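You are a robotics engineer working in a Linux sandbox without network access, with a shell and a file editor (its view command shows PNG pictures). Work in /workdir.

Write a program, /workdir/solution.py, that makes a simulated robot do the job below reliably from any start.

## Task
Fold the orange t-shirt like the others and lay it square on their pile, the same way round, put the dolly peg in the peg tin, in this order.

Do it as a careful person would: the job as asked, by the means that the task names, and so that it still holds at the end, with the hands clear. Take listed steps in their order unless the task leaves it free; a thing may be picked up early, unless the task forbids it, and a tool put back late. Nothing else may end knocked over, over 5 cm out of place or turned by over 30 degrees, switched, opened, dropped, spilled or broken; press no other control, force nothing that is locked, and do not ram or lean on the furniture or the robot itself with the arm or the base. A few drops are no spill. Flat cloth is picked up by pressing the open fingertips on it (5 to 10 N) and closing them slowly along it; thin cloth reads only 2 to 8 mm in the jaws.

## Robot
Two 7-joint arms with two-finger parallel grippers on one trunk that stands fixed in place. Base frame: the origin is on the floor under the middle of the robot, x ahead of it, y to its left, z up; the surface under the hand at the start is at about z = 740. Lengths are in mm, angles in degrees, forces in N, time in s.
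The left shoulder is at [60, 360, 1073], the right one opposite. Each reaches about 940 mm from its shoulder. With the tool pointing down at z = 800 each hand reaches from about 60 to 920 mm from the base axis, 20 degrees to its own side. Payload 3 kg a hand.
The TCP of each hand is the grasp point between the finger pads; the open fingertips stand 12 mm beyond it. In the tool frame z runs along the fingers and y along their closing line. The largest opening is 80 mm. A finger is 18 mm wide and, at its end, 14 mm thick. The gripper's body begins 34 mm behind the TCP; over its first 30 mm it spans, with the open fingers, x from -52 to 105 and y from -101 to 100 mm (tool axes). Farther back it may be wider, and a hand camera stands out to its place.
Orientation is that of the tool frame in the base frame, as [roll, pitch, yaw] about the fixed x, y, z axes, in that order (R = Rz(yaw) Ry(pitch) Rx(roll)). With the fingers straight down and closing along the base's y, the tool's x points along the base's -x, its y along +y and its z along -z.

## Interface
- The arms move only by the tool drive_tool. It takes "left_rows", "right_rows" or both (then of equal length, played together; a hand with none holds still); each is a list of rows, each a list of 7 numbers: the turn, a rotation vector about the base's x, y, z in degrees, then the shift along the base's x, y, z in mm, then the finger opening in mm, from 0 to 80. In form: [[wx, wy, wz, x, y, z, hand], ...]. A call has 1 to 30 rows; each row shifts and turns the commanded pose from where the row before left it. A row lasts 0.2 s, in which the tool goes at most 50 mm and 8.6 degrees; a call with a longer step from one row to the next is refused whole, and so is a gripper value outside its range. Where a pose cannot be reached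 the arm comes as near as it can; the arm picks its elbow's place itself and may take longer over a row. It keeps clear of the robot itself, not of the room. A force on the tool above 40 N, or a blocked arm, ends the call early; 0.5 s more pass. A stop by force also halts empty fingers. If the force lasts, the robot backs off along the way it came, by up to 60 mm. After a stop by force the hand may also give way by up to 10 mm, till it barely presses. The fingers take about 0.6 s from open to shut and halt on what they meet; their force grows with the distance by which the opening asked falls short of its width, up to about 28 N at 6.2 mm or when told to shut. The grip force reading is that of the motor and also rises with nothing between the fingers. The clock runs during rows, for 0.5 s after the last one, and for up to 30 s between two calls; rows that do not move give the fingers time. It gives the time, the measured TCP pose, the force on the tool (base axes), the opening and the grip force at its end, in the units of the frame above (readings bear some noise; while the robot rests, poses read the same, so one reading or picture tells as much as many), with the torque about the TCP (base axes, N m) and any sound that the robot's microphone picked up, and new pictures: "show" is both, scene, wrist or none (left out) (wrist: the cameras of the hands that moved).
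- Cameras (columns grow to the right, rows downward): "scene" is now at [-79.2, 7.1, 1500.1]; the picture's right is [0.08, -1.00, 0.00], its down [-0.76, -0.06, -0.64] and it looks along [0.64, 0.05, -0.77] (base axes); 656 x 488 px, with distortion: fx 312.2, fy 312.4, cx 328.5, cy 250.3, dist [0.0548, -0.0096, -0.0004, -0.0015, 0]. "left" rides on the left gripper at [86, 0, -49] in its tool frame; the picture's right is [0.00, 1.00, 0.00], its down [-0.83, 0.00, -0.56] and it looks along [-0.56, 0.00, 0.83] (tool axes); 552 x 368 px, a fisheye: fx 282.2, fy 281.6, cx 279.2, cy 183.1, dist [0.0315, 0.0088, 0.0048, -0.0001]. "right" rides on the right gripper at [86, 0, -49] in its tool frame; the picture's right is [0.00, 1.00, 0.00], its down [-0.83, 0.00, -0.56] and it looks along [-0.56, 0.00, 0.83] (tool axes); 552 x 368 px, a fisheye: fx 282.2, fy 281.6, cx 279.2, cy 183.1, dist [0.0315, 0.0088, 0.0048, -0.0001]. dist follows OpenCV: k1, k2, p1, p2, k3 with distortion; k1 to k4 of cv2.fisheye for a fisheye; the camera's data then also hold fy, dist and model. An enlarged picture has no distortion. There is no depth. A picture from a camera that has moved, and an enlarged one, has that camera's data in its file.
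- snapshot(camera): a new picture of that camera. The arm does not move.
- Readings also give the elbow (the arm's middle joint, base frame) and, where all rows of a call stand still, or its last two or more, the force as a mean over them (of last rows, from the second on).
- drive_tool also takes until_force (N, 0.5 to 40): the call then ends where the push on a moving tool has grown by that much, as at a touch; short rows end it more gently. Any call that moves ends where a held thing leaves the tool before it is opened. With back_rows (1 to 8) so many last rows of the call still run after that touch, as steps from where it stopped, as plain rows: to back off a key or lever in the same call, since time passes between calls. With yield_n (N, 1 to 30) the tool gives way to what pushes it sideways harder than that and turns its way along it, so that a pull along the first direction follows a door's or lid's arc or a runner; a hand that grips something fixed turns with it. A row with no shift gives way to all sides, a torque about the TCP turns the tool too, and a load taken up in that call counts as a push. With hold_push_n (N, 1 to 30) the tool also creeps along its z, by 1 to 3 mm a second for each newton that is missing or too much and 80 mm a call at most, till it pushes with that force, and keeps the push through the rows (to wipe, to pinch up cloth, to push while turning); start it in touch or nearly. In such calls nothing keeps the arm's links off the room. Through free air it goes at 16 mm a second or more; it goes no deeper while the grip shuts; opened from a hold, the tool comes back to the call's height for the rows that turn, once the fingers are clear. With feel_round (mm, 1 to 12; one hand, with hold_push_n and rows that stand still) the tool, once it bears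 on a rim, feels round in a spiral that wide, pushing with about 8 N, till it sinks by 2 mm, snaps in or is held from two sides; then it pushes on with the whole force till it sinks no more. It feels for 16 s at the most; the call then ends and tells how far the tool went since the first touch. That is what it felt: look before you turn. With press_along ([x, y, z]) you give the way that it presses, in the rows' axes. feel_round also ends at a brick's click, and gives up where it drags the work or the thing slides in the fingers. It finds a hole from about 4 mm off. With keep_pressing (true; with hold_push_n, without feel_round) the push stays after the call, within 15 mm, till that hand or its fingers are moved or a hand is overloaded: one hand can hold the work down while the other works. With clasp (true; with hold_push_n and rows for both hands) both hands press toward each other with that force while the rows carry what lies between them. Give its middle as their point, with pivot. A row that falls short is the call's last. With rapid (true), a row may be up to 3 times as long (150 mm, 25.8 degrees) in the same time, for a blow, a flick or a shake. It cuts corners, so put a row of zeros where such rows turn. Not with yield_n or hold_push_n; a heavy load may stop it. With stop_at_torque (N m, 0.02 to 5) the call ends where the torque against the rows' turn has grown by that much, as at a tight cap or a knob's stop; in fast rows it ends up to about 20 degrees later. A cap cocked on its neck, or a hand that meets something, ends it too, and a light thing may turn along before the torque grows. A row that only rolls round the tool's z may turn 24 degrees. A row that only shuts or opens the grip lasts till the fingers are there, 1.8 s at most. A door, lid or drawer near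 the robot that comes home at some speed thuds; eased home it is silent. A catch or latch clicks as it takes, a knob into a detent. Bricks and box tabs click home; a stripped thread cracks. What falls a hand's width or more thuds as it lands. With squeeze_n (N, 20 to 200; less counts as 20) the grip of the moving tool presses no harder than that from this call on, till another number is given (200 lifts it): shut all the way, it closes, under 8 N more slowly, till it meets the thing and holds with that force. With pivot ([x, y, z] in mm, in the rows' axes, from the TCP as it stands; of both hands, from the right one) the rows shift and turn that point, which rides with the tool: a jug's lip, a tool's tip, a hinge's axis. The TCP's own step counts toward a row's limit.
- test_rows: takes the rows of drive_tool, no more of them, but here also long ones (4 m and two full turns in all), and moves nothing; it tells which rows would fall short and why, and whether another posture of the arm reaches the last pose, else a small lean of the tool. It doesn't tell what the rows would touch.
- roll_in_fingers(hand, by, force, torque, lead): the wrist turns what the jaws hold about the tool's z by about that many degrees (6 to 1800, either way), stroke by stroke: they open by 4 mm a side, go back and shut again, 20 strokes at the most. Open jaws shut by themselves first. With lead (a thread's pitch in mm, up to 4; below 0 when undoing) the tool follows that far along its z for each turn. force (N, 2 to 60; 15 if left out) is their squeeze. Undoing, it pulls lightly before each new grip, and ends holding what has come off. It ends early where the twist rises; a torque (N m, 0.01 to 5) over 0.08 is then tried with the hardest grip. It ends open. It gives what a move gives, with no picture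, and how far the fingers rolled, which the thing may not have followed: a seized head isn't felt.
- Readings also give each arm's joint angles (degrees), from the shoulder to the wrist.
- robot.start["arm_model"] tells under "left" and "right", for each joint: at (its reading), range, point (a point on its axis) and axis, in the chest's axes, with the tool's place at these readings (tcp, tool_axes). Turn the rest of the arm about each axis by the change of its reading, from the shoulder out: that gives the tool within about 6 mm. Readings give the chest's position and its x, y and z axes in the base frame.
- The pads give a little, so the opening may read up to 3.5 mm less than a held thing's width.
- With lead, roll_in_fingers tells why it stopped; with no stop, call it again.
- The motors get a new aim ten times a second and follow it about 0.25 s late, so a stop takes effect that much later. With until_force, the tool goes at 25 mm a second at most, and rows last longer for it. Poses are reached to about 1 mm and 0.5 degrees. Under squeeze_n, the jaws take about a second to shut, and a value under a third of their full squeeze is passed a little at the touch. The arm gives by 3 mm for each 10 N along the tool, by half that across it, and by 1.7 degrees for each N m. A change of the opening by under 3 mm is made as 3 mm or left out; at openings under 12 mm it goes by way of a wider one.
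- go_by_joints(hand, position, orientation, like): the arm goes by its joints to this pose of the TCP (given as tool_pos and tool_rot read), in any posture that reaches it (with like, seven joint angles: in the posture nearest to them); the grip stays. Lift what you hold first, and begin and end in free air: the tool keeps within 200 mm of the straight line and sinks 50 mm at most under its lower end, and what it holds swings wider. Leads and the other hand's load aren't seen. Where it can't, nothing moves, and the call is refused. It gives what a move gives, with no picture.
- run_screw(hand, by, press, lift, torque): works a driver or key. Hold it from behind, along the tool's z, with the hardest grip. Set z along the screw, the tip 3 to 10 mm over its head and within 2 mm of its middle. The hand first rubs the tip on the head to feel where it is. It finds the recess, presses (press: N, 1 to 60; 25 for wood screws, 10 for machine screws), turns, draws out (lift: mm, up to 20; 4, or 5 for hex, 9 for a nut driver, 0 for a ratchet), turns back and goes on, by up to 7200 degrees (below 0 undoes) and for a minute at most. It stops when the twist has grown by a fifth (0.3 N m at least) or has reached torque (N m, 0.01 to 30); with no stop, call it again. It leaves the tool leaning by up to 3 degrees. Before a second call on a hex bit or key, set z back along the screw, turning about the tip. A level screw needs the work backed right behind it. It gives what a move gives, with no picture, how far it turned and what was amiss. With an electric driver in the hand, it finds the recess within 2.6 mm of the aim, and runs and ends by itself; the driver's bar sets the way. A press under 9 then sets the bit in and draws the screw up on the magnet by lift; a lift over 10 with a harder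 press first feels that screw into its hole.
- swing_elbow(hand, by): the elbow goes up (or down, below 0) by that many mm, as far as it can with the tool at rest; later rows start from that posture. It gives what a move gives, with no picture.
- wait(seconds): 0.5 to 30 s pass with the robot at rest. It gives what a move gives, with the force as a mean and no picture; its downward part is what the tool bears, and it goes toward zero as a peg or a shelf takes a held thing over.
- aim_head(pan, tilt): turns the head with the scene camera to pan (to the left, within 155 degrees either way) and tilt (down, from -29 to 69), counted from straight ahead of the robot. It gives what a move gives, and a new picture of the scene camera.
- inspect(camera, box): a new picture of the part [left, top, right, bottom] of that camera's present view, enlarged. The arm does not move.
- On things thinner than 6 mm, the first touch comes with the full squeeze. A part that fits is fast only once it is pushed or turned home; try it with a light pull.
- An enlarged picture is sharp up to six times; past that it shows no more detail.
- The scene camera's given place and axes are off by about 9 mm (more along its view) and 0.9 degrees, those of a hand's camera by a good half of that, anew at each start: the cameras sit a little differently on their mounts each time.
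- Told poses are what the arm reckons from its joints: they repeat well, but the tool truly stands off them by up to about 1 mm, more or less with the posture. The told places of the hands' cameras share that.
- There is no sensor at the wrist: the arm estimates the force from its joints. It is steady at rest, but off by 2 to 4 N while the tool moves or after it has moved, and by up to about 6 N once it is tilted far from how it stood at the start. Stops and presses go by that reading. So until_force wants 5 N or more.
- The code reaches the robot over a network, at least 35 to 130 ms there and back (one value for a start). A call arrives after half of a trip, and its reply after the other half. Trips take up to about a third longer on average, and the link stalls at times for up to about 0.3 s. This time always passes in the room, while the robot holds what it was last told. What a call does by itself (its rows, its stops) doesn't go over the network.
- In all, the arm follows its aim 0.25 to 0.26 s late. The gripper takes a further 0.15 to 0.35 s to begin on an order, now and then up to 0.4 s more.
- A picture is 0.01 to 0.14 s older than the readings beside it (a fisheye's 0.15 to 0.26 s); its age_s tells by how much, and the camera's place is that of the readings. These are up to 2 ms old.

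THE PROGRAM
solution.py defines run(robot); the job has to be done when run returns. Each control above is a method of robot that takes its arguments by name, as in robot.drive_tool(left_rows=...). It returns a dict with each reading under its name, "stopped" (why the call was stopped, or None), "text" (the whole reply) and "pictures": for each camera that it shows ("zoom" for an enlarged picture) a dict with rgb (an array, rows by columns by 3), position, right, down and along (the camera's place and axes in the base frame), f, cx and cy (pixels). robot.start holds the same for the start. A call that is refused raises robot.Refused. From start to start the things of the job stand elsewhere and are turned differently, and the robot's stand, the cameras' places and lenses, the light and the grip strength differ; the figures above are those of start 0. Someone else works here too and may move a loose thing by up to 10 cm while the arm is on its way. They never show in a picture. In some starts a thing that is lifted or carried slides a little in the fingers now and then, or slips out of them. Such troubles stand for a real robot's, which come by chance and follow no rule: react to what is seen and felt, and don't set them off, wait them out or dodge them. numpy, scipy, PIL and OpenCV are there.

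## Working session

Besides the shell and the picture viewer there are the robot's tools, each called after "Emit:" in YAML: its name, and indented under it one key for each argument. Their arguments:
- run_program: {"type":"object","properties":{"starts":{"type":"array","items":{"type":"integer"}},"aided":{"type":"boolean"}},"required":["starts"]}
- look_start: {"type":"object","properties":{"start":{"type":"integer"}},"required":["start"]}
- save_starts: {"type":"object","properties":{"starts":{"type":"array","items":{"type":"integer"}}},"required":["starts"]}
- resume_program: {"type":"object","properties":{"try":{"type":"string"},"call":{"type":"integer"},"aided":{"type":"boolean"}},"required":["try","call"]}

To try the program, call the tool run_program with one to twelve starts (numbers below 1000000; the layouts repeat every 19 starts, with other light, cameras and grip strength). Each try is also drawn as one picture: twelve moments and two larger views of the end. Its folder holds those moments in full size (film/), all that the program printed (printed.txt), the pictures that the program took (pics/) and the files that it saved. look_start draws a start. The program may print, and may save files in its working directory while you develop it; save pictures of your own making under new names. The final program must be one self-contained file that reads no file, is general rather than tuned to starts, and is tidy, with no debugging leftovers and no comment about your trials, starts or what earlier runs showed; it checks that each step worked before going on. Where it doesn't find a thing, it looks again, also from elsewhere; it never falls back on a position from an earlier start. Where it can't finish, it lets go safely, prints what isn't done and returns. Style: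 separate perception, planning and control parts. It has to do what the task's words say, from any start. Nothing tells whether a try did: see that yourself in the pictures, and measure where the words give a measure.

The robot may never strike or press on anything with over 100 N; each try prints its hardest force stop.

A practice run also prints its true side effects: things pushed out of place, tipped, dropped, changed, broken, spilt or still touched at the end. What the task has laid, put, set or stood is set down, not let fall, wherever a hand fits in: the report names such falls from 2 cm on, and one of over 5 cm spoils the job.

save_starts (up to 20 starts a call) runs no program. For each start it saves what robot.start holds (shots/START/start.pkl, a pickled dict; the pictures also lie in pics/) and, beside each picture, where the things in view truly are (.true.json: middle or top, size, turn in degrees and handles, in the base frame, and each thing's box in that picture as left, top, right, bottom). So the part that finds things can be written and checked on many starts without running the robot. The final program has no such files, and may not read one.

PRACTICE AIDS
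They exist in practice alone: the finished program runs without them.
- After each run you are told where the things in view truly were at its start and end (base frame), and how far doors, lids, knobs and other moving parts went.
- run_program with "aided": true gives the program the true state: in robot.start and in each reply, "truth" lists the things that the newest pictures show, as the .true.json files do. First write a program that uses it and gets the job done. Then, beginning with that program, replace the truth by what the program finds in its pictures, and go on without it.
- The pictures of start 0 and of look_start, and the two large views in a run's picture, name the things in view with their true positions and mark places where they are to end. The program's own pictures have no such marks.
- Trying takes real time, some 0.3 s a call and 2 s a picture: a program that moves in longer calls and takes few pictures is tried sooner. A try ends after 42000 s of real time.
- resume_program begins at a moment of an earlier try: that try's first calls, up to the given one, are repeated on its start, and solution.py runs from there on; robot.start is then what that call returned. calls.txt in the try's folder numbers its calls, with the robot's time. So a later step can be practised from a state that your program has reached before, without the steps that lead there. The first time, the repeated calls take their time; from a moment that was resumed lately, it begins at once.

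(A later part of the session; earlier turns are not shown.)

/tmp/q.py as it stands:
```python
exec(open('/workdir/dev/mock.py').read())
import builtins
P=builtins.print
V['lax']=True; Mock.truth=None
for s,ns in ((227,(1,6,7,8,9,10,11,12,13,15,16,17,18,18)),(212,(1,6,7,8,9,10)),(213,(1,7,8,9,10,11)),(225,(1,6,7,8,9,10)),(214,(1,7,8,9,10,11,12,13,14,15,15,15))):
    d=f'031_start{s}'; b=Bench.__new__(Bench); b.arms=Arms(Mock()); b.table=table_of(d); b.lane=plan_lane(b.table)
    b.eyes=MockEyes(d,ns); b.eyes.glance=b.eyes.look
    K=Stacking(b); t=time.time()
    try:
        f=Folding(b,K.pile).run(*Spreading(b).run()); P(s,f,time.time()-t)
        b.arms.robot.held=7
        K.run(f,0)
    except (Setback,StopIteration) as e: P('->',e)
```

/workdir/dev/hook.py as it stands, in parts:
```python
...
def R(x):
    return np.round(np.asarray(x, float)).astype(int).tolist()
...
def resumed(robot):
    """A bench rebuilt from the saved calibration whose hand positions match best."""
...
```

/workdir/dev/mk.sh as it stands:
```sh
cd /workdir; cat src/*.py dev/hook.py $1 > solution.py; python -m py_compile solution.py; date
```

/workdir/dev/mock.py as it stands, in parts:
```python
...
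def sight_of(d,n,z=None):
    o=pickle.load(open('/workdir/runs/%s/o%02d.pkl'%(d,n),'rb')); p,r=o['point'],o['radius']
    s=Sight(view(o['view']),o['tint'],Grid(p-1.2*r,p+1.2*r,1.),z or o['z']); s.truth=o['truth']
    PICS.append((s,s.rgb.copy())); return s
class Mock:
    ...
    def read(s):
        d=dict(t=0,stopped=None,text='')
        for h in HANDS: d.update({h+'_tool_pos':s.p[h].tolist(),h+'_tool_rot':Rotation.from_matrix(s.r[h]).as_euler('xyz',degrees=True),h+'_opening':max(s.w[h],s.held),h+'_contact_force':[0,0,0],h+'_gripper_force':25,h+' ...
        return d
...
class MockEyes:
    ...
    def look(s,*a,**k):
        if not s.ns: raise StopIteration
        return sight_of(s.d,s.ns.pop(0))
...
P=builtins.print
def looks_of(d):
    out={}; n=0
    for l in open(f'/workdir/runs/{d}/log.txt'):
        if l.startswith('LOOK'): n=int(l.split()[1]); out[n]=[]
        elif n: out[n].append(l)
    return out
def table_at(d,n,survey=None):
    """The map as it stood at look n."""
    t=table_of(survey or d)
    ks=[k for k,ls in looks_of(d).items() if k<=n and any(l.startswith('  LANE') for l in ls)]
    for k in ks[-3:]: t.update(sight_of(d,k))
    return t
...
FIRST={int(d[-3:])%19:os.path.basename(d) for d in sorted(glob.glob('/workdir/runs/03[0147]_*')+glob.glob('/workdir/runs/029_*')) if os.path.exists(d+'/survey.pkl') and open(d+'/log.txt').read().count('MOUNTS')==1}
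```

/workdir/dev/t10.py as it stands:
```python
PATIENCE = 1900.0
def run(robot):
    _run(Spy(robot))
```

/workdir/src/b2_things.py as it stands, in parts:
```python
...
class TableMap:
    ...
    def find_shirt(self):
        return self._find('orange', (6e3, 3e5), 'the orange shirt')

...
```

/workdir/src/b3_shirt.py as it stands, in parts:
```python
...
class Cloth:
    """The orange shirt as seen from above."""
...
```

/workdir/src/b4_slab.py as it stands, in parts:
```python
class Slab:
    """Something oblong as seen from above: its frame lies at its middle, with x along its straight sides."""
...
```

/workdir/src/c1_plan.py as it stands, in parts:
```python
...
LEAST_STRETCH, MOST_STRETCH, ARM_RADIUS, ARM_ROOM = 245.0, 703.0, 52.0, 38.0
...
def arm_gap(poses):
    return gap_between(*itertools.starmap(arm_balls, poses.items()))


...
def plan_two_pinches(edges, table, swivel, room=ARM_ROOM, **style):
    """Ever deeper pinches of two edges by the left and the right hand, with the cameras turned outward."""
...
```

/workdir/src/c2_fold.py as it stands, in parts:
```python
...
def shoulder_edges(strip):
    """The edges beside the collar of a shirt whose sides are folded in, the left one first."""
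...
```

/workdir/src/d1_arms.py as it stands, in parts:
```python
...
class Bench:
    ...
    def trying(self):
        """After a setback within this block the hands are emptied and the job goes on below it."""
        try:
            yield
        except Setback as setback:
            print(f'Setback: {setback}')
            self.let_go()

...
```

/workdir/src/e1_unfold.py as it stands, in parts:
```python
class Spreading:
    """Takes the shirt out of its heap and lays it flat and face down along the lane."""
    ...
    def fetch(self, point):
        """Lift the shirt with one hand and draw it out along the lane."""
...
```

Emit:
run_program:
  starts: [266,268,269,270,271,272,276,281]
  aided: true

```text
start 266: the program ran to its end; ended at 117 s after 64 calls; force stops 0; side effects: none; picture: runs/039_start266/film.png
truly, at the start (base frame, mm): orange t-shirt middle [475.0, 360.0, 770.0], its own corners (two of the hem, then the upper outer ends) [[449.0, 379.0, 746.0], [436.0, 357.0, 746.0], [477.0, 270.0, 745.0], [394.0, 445.0, 745.0]], the middle of its top edge [497.0, 403.0, 745.0], 25% lying open; dolly peg middle [739.0, 318.0, 748.0], turned -33.0 degrees; peg tin top [719.0, -389.0, 744.0], turned -93.0 degrees; shallow laundry basket middle [461.0, 349.0, 765.0], turned -97.0 degrees; blue two-by-two brick middle [483.0, 601.0, 752.0], turned 87.0 degrees; yellow two-by-two brick middle [366.0, 570.0, 752.0], turned 94.0 degrees; clear blue two-by-two brick middle [486.0, 664.0, 752.0], turned -94.0 degrees; blue two-by-four brick middle [364.0, 646.0, 752.0], turned -91.0 degrees; red two-by-four brick middle [545.0, 704.0, 752.0], turned 91.0 degrees; peg tin middle [719.0, -389.0, 755.0], turned -93.0 degrees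; black two-by-two brick middle [482.0, 723.0, 752.0], turned 94.0 degrees; yellow two-by-two brick middle [426.0, 721.0, 752.0], turned -92.0 degrees; leaflet middle [986.0, -175.0, 873.0], turned 90.0 degrees; yellow two-by-two brick middle [364.0, 721.0, 752.0], turned 86.0 degrees; folded green t-shirt middle [442.0, -390.0, 771.0], turned -88.0 degrees; folded red t-shirt middle [453.0, -385.0, 750.0], turned -90.0 degrees
truly, at the end (base frame, mm): orange t-shirt middle [475.0, 360.0, 770.0], its own corners (two of the hem, then the upper outer ends) [[449.0, 379.0, 746.0], [436.0, 357.0, 746.0], [477.0, 270.0, 745.0], [394.0, 445.0, 745.0]], the middle of its top edge [497.0, 403.0, 745.0], 25% lying open; dolly peg middle [714.0, -393.0, 752.0], turned -94.0 degrees; peg tin top [719.0, -388.0, 744.0], turned -92.0 degrees; yellow two-by-two brick middle [366.0, 570.0, 752.0], turned 94.0 degrees; blue two-by-four brick middle [364.0, 646.0, 752.0], turned -91.0 degrees; yellow two-by-two brick middle [364.0, 721.0, 752.0], turned 86.0 degrees; yellow two-by-two brick middle [426.0, 721.0, 752.0], turned -92.0 degrees; blue two-by-two brick middle [483.0, 601.0, 752.0], turned 87.0 degrees; clear blue two-by-two brick middle [486.0, 664.0, 752.0], turned -94.0 degrees; black two-by-two brick middle [482.0, 723.0, 752.0], turned 94.0 degrees; folded green t-shirt middle [442.0, -390.0, 771.0], turned -88.0 degrees; folded red t-shirt middle [453.0, -385.0, 750.0], turned -90.0 degrees; red two-by-four brick middle [545.0, 704.0, 752.0], turned 91.0 degrees; shallow laundry basket middle [461.0, 349.0, 765.0], turned -97.0 degrees; grey base plate middle [451.0, 877.0, 745.0], turned 90.0 degrees

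start 268: the program ran to its end; ended at 125 s after 66 calls; force stops 0; side effects: none; picture: runs/039_start268/film.png
truly, at the start (base frame, mm): orange t-shirt middle [596.0, 414.0, 770.0], its own corners (two of the hem, then the upper outer ends) [[568.0, 432.0, 746.0], [557.0, 409.0, 746.0], [604.0, 325.0, 745.0], [508.0, 494.0, 745.0]], the middle of its top edge [614.0, 460.0, 745.0], 25% lying open; dolly peg middle [740.0, 235.0, 748.0], turned -168.0 degrees; peg tin top [814.0, -405.0, 744.0], turned -77.0 degrees; shallow laundry basket middle [582.0, 403.0, 765.0], turned -93.0 degrees; yellow two-by-two brick middle [466.0, 569.0, 752.0], turned 94.0 degrees; blue two-by-two brick middle [583.0, 601.0, 752.0], turned 87.0 degrees; blue two-by-four brick middle [464.0, 646.0, 752.0], turned -91.0 degrees; clear blue two-by-two brick middle [586.0, 664.0, 752.0], turned -94.0 degrees; folded green t-shirt middle [544.0, -406.0, 771.0], turned -93.0 degrees; folded red t-shirt middle [554.0, -405.0, 750.0], turned -95.0 degrees
truly, at the end (base frame, mm): orange t-shirt middle [596.0, 414.0, 770.0], its own corners (two of the hem, then the upper outer ends) [[568.0, 432.0, 746.0], [557.0, 409.0, 746.0], [604.0, 325.0, 745.0], [508.0, 494.0, 745.0]], the middle of its top edge [614.0, 460.0, 745.0], 25% lying open; dolly peg middle [818.0, -409.0, 752.0], turned -73.0 degrees; peg tin top [815.0, -404.0, 744.0], turned -77.0 degrees; yellow two-by-two brick middle [466.0, 569.0, 752.0], turned 94.0 degrees; blue two-by-four brick middle [464.0, 646.0, 752.0], turned -91.0 degrees; yellow two-by-two brick middle [464.0, 720.0, 752.0], turned 86.0 degrees; yellow two-by-two brick middle [526.0, 721.0, 752.0], turned -92.0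 degrees; blue two-by-two brick middle [583.0, 601.0, 752.0], turned 87.0 degrees; clear blue two-by-two brick middle [586.0, 664.0, 752.0], turned -94.0 degrees; folded green t-shirt middle [544.0, -406.0, 771.0], turned -93.0 degrees; black two-by-two brick middle [582.0, 723.0, 752.0], turned 94.0 degrees; folded red t-shirt middle [554.0, -405.0, 750.0], turned -95.0 degrees

start 269: the program ran to its end; ended at 113 s after 53 calls; force stops 0; side effects: none; picture: runs/039_start269/film.png
truly, at the start (base frame, mm): orange t-shirt middle [499.0, 87.0, 770.0], its own corners (two of the hem, then the upper outer ends) [[468.0, 99.0, 746.0], [461.0, 74.0, 746.0], [523.0, 0.0, 745.0], [397.0, 148.0, 745.0]], the middle of its top edge [508.0, 134.0, 745.0], 25% lying open; dolly peg middle [774.0, 2.0, 748.0], turned -132.0 degrees; peg tin top [745.0, -639.0, 744.0], turned -110.0 degrees; shallow laundry basket middle [488.0, 73.0, 765.0], turned -82.0 degrees; blue two-by-two brick middle [483.0, 301.0, 752.0], turned 87.0 degrees; yellow two-by-two brick middle [366.0, 270.0, 752.0], turned 94.0 degrees; clear blue two-by-two brick middle [486.0, 364.0, 752.0], turned -94.0 degrees; blue two-by-four brick middle [364.0, 346.0, 752.0], turned -91.0 degrees
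truly, at the end (base frame, mm): orange t-shirt middle [499.0, 87.0, 770.0], its own corners (two of the hem, then the upper outer ends) [[468.0, 99.0, 746.0], [461.0, 74.0, 746.0], [523.0, 0.0, 745.0], [397.0, 148.0, 745.0]], the middle of its top edge [508.0, 134.0, 745.0], 25% lying open; dolly peg middle [746.0, -636.0, 752.0], turned -108.0 degrees; peg tin top [745.0, -639.0, 744.0], turned -110.0 degrees; folded green t-shirt middle [446.0, -722.0, 771.0], turned -88.0 degrees; grey base plate middle [451.0, 577.0, 745.0], turned 90.0 degrees; yellow two-by-two brick middle [364.0, 421.0, 752.0], turned 86.0 degrees; folded red t-shirt middle [456.0, -718.0, 750.0], turned -91.0 degrees; yellow two-by-two brick middle [426.0, 421.0, 752.0], turned -92.0 degrees; black two-by-two brick middle [482.0, 423.0, 752.0], turned 94.0 degrees; blue two-by-four brick middle [364.0, 346.0, 752.0], turned -91.0 degrees; clear blue two-by-two brick middle [486.0, 364.0, 752.0], turned -94.0 degrees; red two-by-four brick middle [545.0, 404.0, 752.0], turned 91.0 degrees
Setback: the fingers have missed the peg

start 270: the program ran to its end; ended at 93 s after 51 calls; force stops 0; side effects: none; picture: runs/039_start270/film.png
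truly, at the start (base frame, mm): orange t-shirt middle [424.0, 53.0, 770.0], its own corners (two of the hem, then the upper outer ends) [[396.0, 70.0, 746.0], [385.0, 47.0, 746.0], [434.0, -37.0, 745.0], [335.0, 131.0, 745.0]], the middle of its top edge [441.0, 99.0, 745.0], 25% lying open; dolly peg middle [650.0, -79.0, 748.0], turned -1.0 degrees; peg tin top [698.0, -649.0, 744.0], turned -93.0 degrees; shallow laundry basket middle [411.0, 41.0, 765.0], turned -91.0 degrees; yellow two-by-two brick middle [316.0, 219.0, 752.0], turned 94.0 degrees; blue two-by-two brick middle [433.0, 251.0, 752.0], turned 87.0 degrees; peg tin middle [698.0, -649.0, 755.0], turned -93.0 degrees; folded green t-shirt middle [401.0, -739.0, 771.0], turned -87.0 degrees; blue two-by-four brick middle [314.0, 296.0, 752.0], turned -91.0 degrees; clear blue two-by-two brick middle [436.0, 314.0, 752.0], turned -94.0 degrees; folded red t-shirt middle [412.0, -734.0, 750.0], turned -89.0 degrees
truly, at the end (base frame, mm): orange t-shirt middle [424.0, 53.0, 770.0], its own corners (two of the hem, then the upper outer ends) [[396.0, 70.0, 746.0], [385.0, 47.0, 746.0], [434.0, -37.0, 745.0], [335.0, 131.0, 745.0]], the middle of its top edge [441.0, 99.0, 745.0], 25% lying open; dolly peg middle [697.0, -646.0, 752.0], turned -93.0 degrees; peg tin top [698.0, -649.0, 744.0], turned -93.0 degrees; folded green t-shirt middle [401.0, -739.0, 771.0], turned -87.0 degrees; grey base plate middle [401.0, 527.0, 745.0], turned 90.0 degrees; folded red t-shirt middle [412.0, -734.0, 750.0], turned -89.0 degrees; yellow two-by-two brick middle [314.0, 370.0, 752.0], turned 86.0 degrees; yellow two-by-two brick middle [376.0, 371.0, 752.0], turned -92.0 degrees; black two-by-two brick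 middle [432.0, 373.0, 752.0], turned 94.0 degrees; blue two-by-four brick middle [314.0, 296.0, 752.0], turned -91.0 degrees; red two-by-four brick middle [496.0, 354.0, 752.0], turned 91.0 degrees; clear blue two-by-two brick middle [436.0, 314.0, 752.0], turned -94.0 degrees

start 271: the program ran to its end; ended at 104 s after 53 calls; force stops 0; side effects: none; picture: runs/039_start271/film.png
truly, at the start (base frame, mm): orange t-shirt middle [421.0, 205.0, 770.0], its own corners (two of the hem, then the upper outer ends) [[396.0, 225.0, 746.0], [382.0, 203.0, 746.0], [420.0, 115.0, 745.0], [343.0, 293.0, 745.0]], the middle of its top edge [444.0, 248.0, 745.0], 24% lying open; dolly peg middle [602.0, 137.0, 748.0], turned -119.0 degrees; peg tin top [629.0, -454.0, 744.0], turned -100.0 degrees; shallow laundry basket middle [407.0, 194.0, 765.0], turned -99.0 degrees; blue two-by-two brick middle [433.0, 451.0, 752.0], turned 87.0 degrees; yellow two-by-two brick middle [316.0, 419.0, 752.0], turned 94.0 degrees; clear blue two-by-two brick middle [436.0, 514.0, 752.0], turned -94.0 degrees; peg tin middle [629.0, -454.0, 755.0], turned -100.0 degrees
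truly, at the end (base frame, mm): orange t-shirt middle [421.0, 205.0, 770.0], its own corners (two of the hem, then the upper outer ends) [[396.0, 225.0, 746.0], [382.0, 203.0, 746.0], [420.0, 115.0, 745.0], [343.0, 293.0, 745.0]], the middle of its top edge [444.0, 248.0, 745.0], 24% lying open; dolly peg middle [629.0, -453.0, 752.0], turned -97.0 degrees; peg tin top [629.0, -454.0, 744.0], turned -100.0 degrees; folded green t-shirt middle [399.0, -563.0, 771.0], turned -92.0 degrees; yellow two-by-two brick middle [314.0, 570.0, 752.0], turned 86.0 degrees; yellow two-by-two brick middle [376.0, 571.0, 752.0], turned -92.0 degrees; blue two-by-four brick middle [314.0, 496.0, 752.0], turned -91.0 degrees; folded red t-shirt middle [409.0, -562.0, 750.0], turned -95.0 degrees; black two-by-two brick middle [432.0, 573.0, 752.0], turned 94.0 degrees; clear blue two-by-two brick middle [436.0, 514.0, 752.0], turned -94.0 degrees; grey base plate middle [401.0, 727.0, 745.0], turned 90.0 degrees; yellow two-by-two brick middle [316.0, 419.0, 752.0], turned 94.0 degrees; blue two-by-two brick middle [433.0, 451.0, 752.0], turned 87.0 degrees; red two-by-four brick middle [496.0, 554.0, 752.0], turned 91.0 degrees

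start 272: the program ran to its end; ended at 133 s after 69 calls; force stops 0; side effects: none; picture: runs/039_start272/film.png
truly, at the start (base frame, mm): orange t-shirt middle [565.0, 413.0, 770.0], its own corners (two of the hem, then the upper outer ends) [[535.0, 426.0, 746.0], [527.0, 402.0, 746.0], [585.0, 325.0, 745.0], [467.0, 480.0, 745.0]], the middle of its top edge [577.0, 460.0, 745.0], 25% lying open; dolly peg middle [760.0, 419.0, 748.0], turned 105.0 degrees; peg tin top [856.0, -358.0, 744.0], turned -79.0 degrees; shallow laundry basket middle [553.0, 399.0, 765.0], turned -85.0 degrees; yellow two-by-two brick middle [466.0, 570.0, 752.0], turned 94.0 degrees; blue two-by-two brick middle [583.0, 601.0, 752.0], turned 87.0 degrees; blue two-by-four brick middle [464.0, 646.0, 752.0], turned -91.0 degrees; clear blue two-by-two brick middle [586.0, 664.0, 752.0], turned -94.0 degrees; folded green t-shirt middle [540.0, -402.0, 771.0], turned -88.0 degrees; folded red t-shirt middle [551.0, -397.0, 750.0], turned -90.0 degrees
truly, at the end (base frame, mm): orange t-shirt middle [565.0, 413.0, 770.0], its own corners (two of the hem, then the upper outer ends) [[535.0, 426.0, 746.0], [527.0, 402.0, 746.0], [585.0, 325.0, 745.0], [467.0, 480.0, 745.0]], the middle of its top edge [577.0, 460.0, 745.0], 25% lying open; dolly peg middle [851.0, -362.0, 752.0], turned 105.0 degrees; peg tin top [857.0, -362.0, 744.0], turned -79.0 degrees; yellow two-by-two brick middle [466.0, 570.0, 752.0], turned 94.0 degrees; blue two-by-four brick middle [464.0, 646.0, 752.0], turned -91.0 degrees; yellow two-by-two brick middle [464.0, 721.0, 752.0], turned 86.0 degrees; yellow two-by-two brick middle [526.0, 721.0, 752.0], turned -92.0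 degrees; blue two-by-two brick middle [583.0, 601.0, 752.0], turned 87.0 degrees; folded green t-shirt middle [540.0, -402.0, 771.0], turned -88.0 degrees; clear blue two-by-two brick middle [586.0, 664.0, 752.0], turned -94.0 degrees; black two-by-two brick middle [582.0, 723.0, 752.0], turned 94.0 degrees; folded red t-shirt middle [551.0, -397.0, 750.0], turned -90.0 degrees; shallow laundry basket middle [553.0, 399.0, 765.0], turned -85.0 degrees

start 276: the program ran to its end; ended at 137 s after 68 calls; force stops 0; side effects: none; picture: runs/039_start276/film.png
truly, at the start (base frame, mm): orange t-shirt middle [567.0, 354.0, 770.0], its own corners (two of the hem, then the upper outer ends) [[537.0, 368.0, 746.0], [529.0, 343.0, 746.0], [588.0, 266.0, 745.0], [469.0, 420.0, 745.0]], the middle of its top edge [578.0, 401.0, 745.0], 25% lying open; dolly peg middle [760.0, 307.0, 748.0], turned 47.0 degrees; peg tin top [864.0, -400.0, 744.0], turned -108.0 degrees; shallow laundry basket middle [555.0, 341.0, 765.0], turned -84.0 degrees; yellow two-by-two brick middle [466.0, 569.0, 752.0], turned 94.0 degrees; blue two-by-two brick middle [583.0, 601.0, 752.0], turned 87.0 degrees
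truly, at the end (base frame, mm): orange t-shirt middle [567.0, 354.0, 770.0], its own corners (two of the hem, then the upper outer ends) [[537.0, 368.0, 746.0], [529.0, 343.0, 746.0], [588.0, 266.0, 745.0], [469.0, 420.0, 745.0]], the middle of its top edge [578.0, 401.0, 745.0], 25% lying open; dolly peg middle [862.0, -402.0, 752.0], turned 74.0 degrees; peg tin top [865.0, -400.0, 744.0], turned -108.0 degrees; yellow two-by-two brick middle [466.0, 569.0, 752.0], turned 94.0 degrees; blue two-by-four brick middle [464.0, 646.0, 752.0], turned -91.0 degrees; yellow two-by-two brick middle [464.0, 720.0, 752.0], turned 86.0 degrees; yellow two-by-two brick middle [526.0, 721.0, 752.0], turned -92.0 degrees; blue two-by-two brick middle [583.0, 601.0, 752.0], turned 87.0 degrees; folded green t-shirt middle [540.0, -413.0, 771.0], turned -89.0 degrees; clear blue two-by-two brick middle [586.0, 664.0, 752.0], turned -94.0 degrees; black two-by-two brick middle [582.0, 723.0, 752.0], turned 94.0 degrees; folded red t-shirt middle [550.0, -409.0, 750.0], turned -91.0 degrees

start 281: the program ran to its end; ended at 147 s after 77 calls; force stops 0; side effects: none; picture: runs/039_start281/film.png
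truly, at the start (base frame, mm): orange t-shirt middle [542.0, 176.0, 770.0], its own corners (two of the hem, then the upper outer ends) [[513.0, 193.0, 746.0], [503.0, 169.0, 746.0], [554.0, 87.0, 745.0], [450.0, 251.0, 745.0]], the middle of its top edge [558.0, 222.0, 745.0], 25% lying open; dolly peg middle [736.0, 169.0, 748.0], turned 68.0 degrees; peg tin top [693.0, -548.0, 744.0], turned -60.0 degrees; shallow laundry basket middle [529.0, 164.0, 765.0], turned -89.0 degrees; blue two-by-two brick middle [483.0, 401.0, 752.0], turned 87.0 degrees; clear blue two-by-two brick middle [486.0, 464.0, 752.0], turned -94.0 degrees; yellow two-by-two brick middle [366.0, 370.0, 752.0], turned 94.0 degrees; red two-by-four brick middle [545.0, 504.0, 752.0], turned 91.0 degrees
truly, at the end (base frame, mm): orange t-shirt middle [542.0, 176.0, 770.0], its own corners (two of the hem, then the upper outer ends) [[513.0, 193.0, 746.0], [503.0, 169.0, 746.0], [554.0, 87.0, 745.0], [450.0, 251.0, 745.0]], the middle of its top edge [558.0, 222.0, 745.0], 25% lying open; dolly peg middle [696.0, -545.0, 752.0], turned 125.0 degrees; peg tin top [693.0, -548.0, 744.0], turned -60.0 degrees; folded green t-shirt middle [439.0, -624.0, 771.0], turned -89.0 degrees; yellow two-by-two brick middle [364.0, 521.0, 752.0], turned 86.0 degrees; yellow two-by-two brick middle [426.0, 521.0, 752.0], turned -92.0 degrees; folded red t-shirt middle [449.0, -620.0, 750.0], turned -91.0 degrees; blue two-by-four brick middle [364.0, 446.0, 752.0], turned -91.0 degrees; grey base plate middle [451.0, 677.0, 745.0], turned 90.0 degrees; black two-by-two brick middle [482.0, 523.0, 752.0], turned 94.0 degrees; clear blue two-by-two brick middle [486.0, 464.0, 752.0], turned -94.0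 degrees; yellow two-by-two brick middle [366.0, 370.0, 752.0], turned 94.0 degrees; red two-by-four brick middle [545.0, 504.0, 752.0], turned 91.0 degrees; blue two-by-two brick middle [483.0, 401.0, 752.0], turned 87.0 degrees
Setback: the fingers have missed the peg
```

```bash
cd /workdir && grep -h "PRINT" runs/039_*/log.txt | grep -A1 spoiled | grep -v "^--" | cut -c1-130; grep -n "LOOK 1[5-9] \|PRINT" runs/038_start269/log.txt | head -8 | cut -c1-80
cat > /tmp/h.py <<'EOF'
exec(open('/workdir/dev/mock.py').read())
for d,n in (('038_start271',20),('038_start281',10)):
    L=looks_of(d)[n]; l=[x for x in L if 'SLAB' in x][-1]; ang=float(re.search(r'\] (\S+)',l)[1])
    t=table_at(d,n,FIRST[int(d[-3:])%19]); strip=Slab(Cloth(sight_of(d,n)).outline,ang); e=shoulder_edges(strip)
    for sw in (0,15,30):
        p=plan_two_pinches(e,t,sw,ARM_ROOM,tilt=4.)
        P(d,R(strip.size),ang,[R(x.point) for x in e],sw,len(p),p and ([R(x.pose) for x in p[0].values()],arm_gap({h:x.pose for h,x in p[0].items()})))
EOF
python /tmp/h.py
cat > dev/t12.py <<'EOF'
def run(robot):
    b = resumed(robot); s = Spreading(b)
    b.table.find_pile = lambda: b.table.find_shirt()
    with b.trying():
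        s.fetch(b.table.find_shirt()); s.look()
EOF
sh dev/mk.sh dev/t12.py
```

```text
PRINT spoiled 42 8
PRINT plan right [722, -341, 758, 90, 0, 0] [719, -387, 758, 88, 0, 0] peg in tin frame [46, -2] 2
PRINT spoiled 25 0
PRINT plan right [803, -372, 758, 102, 0, 0] [812, -403, 758, 104, 0, 0] peg in tin frame [32, 2] -3
PRINT spoiled -40 -35
PRINT Setback: the fingers have missed the peg
PRINT spoiled -35 0
PRINT plan right [692, -688, 758, 85, 0, 0] [697, -647, 758, 87, 0, 0] peg in tin frame [-41, 3] -2
PRINT spoiled -40 -35
PRINT plan right [612, -539, 756, 83, 6, -1] [628, -454, 758, 81, 0, 0] peg in tin frame [-87, 3] 2
PRINT spoiled -40 -35
PRINT plan right [859, -395, 760, 98, -6, -1] [855, -360, 760, 99, -6, -1] peg in tin frame [-35, 2] -1
PRINT spoiled 25 0
PRINT plan right [870, -367, 763, 72, -13, -2] [862, -399, 760, 72, -8, -4] peg in tin frame [34, 2] 0
PRINT spoiled -42 -8
PRINT plan right [655, -481, 754, 119, 0, 0] [706, -569, 758, -60, 0, 0] peg in tin frame [54, 1] -1
158:LOOK 15 call 160 [[504, -687, 790], [502, -768, 796], [446, -817, 794], [444
163:PRINT Setback: the shirt is not folded neatly: its size is wrong
165:LOOK 16 call 163 [[504, -687, 790], [502, -768, 796], [446, -817, 794], [444
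174:LOOK 17 call 182 [[504, -687, 790], [502, -768, 796], [446, -817, 794], [444
180:LOOK 18 call 190 [[504, -687, 790], [502, -768, 796], [446, -817, 794], [444
186:LOOK 19 call 197 [[504, -687, 790], [502, -768, 796], [446, -817, 794], [444
197:PRINT Setback: what was held has slipped out of the fingers
231:PRINT Setback: what was held has slipped out of the fingers
038_start271 [438, 157] 15.1 [[312, -151], [340, -259]] 0 0 []
038_start271 [438, 157] 15.1 [[312, -151], [340, -259]] 15 3 ([[318, -149, 752, -75, -8, 13], [347, -262, 752, 120, 4, -15]], np.float64(36.190197718003276))
038_start271 [438, 157] 15.1 [[312, -151], [340, -259]] 30 3 ([[318, -149, 752, -75, -8, 13], [347, -262, 752, 120, 4, -15]], np.float64(36.190197718003276))
038_start281 [433, 156] 8.5 [[329, -179], [352, -290]] 0 0 []
038_start281 [433, 156] 8.5 [[329, -179], [352, -290]] 15 3 ([[335, -178, 752, -81, -6, 11], [359, -294, 752, 114, 4, -18]], np.float64(38.522635086027805))
038_start281 [433, 156] 8.5 [[329, -179], [352, -290]] 30 3 ([[335, -178, 752, -81, -6, 11], [359, -294, 752, 114, 4, -18]], np.float64(38.522635086027805))
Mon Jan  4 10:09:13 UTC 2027
```

Emit:
resume_program:
  try: "038_start269"
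  call: 160
  aided: true

```text
start 269: the program ran to its end; ended at 435 s after 39 calls; force stops 0; side effects: none; picture: runs/040_start269/film.png
truly, at the start (base frame, mm): orange t-shirt middle [499.0, 87.0, 770.0], its own corners (two of the hem, then the upper outer ends) [[468.0, 99.0, 746.0], [461.0, 74.0, 746.0], [523.0, 0.0, 745.0], [397.0, 148.0, 745.0]], the middle of its top edge [508.0, 134.0, 745.0], 25% lying open; dolly peg middle [774.0, 2.0, 748.0], turned -132.0 degrees; peg tin top [745.0, -639.0, 744.0], turned -110.0 degrees; shallow laundry basket middle [488.0, 73.0, 765.0], turned -82.0 degrees; blue two-by-two brick middle [483.0, 301.0, 752.0], turned 87.0 degrees; yellow two-by-two brick middle [366.0, 270.0, 752.0], turned 94.0 degrees; clear blue two-by-two brick middle [486.0, 364.0, 752.0], turned -94.0 degrees; blue two-by-four brick middle [364.0, 346.0, 752.0], turned -91.0 degrees
truly, at the end (base frame, mm): orange t-shirt middle [510.0, -232.0, 756.0], its own corners (two of the hem, then the upper outer ends) [[354.0, -338.0, 742.0], [344.0, -233.0, 760.0], [588.0, -254.0, 777.0], [406.0, -318.0, 753.0]], the middle of its top edge [629.0, -260.0, 752.0], 34% lying open; dolly peg middle [774.0, 2.0, 748.0], turned -132.0 degrees; peg tin top [745.0, -639.0, 744.0], turned -110.0 degrees; grey base plate middle [451.0, 577.0, 745.0], turned 90.0 degrees; yellow two-by-two brick middle [364.0, 421.0, 752.0], turned 86.0 degrees; yellow two-by-two brick middle [426.0, 421.0, 752.0], turned -92.0 degrees; black two-by-two brick middle [482.0, 423.0, 752.0], turned 94.0 degrees; blue two-by-four brick middle [364.0, 346.0, 752.0], turned -91.0 degrees; clear blue two-by-two brick middle [486.0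, 364.0, 752.0], turned -94.0 degrees; red two-by-four brick middle [545.0, 404.0, 752.0], turned 91.0 degrees
```

```bash
cd /workdir && tail -16 runs/040_start269/log.txt | cut -c1-150; python /tmp/q.py; sh dev/mk.sh dev/t10.py
```

```text
t=394/1240 grab.pinch.pinch r[339, -812, 845, -45, -4, -4] f[0, 0, 3] w65.5 g0 
t=399/1248 grab.pinch.pinch r[362, -791, 823, -46, -3, -4] f[-1, -1, 1] w0.0 g26 
t=401/1250 look.travel.rise r[361, -790, 1030, -46, -4, -3] f[0, -1, 0] w80.1 g0 
t=404/1252 grab.look.travel r[474, -780, 1060, -45, 17, -17] f[-1, -1, 0] w80.1 g0 
LOOK 2 call 27 [[500, -717, 790], [502, -788, 792], [403, -815, 790], [435, -808, 802]] [541, -719, 783] 0.27 815.0
t=408/1256 pinch.pinch.travel r[512, -821, 889, 32, 3, -4] f[-1, 0, 1] w66.0 g0 
t=411/1257 grab.pinch.pinch r[512, -821, 846, 33, 3, -4] f[0, 0, 2] w66.0 g0 
t=416/1279 grab.pinch.pinch r[494, -794, 821, 33, 3, -5] f[1, -1, 0] w2.6 g35 
t=422/1322 fetch.carry r[307, -339, 1179, -69, 0, 0] f[1, -1, 0] w2.6 g35 
t=426/1353 fetch.carry r[679, -196, 796, -69, 0, 0] f[-1, 0, 2] w2.6 g35 
t=427/1366 _run_code.fetch.release r[680, -197, 795, -69, 0, 0] f[0, 0, 1] w59.8 g0 
t=428/1373 fetch.release r[702, -188, 863, -69, 0, 0] f[1, 0, 1] w59.8 g0 
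t=430/1374 look.travel.rise r[702, -188, 1030, -69, 0, 0] f[1, -1, 0] w79.8 g0 
t=435/1377 look.look.travel r[558, -349, 1180, -75, 7, -23] f[0, -1, 1] w79.8 g0 
LOOK 3 call 39 [[354, -338, 742], [344, -233, 760], [588, -254, 777], [406, -318, 753]] [629, -260, 752] 0.34 790.0
  LANE [340, -370] 21.0
227 Frame(origin=array([748.5, -21.8]), angle=np.float64(9.766532723904637)) 4.67614483833313
-> the shirt does not lie square on the pile
212 Frame(origin=array([ 678.9, -257.6]), angle=np.float64(22.638553815961156)) 4.7798802852630615
-> 
Setback: the orange shirt is not in sight
-> 
-> 
214 Frame(origin=array([673.3, -93.3]), angle=np.float64(18.740789160212444)) 4.145508289337158
-> 
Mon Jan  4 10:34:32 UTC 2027
```

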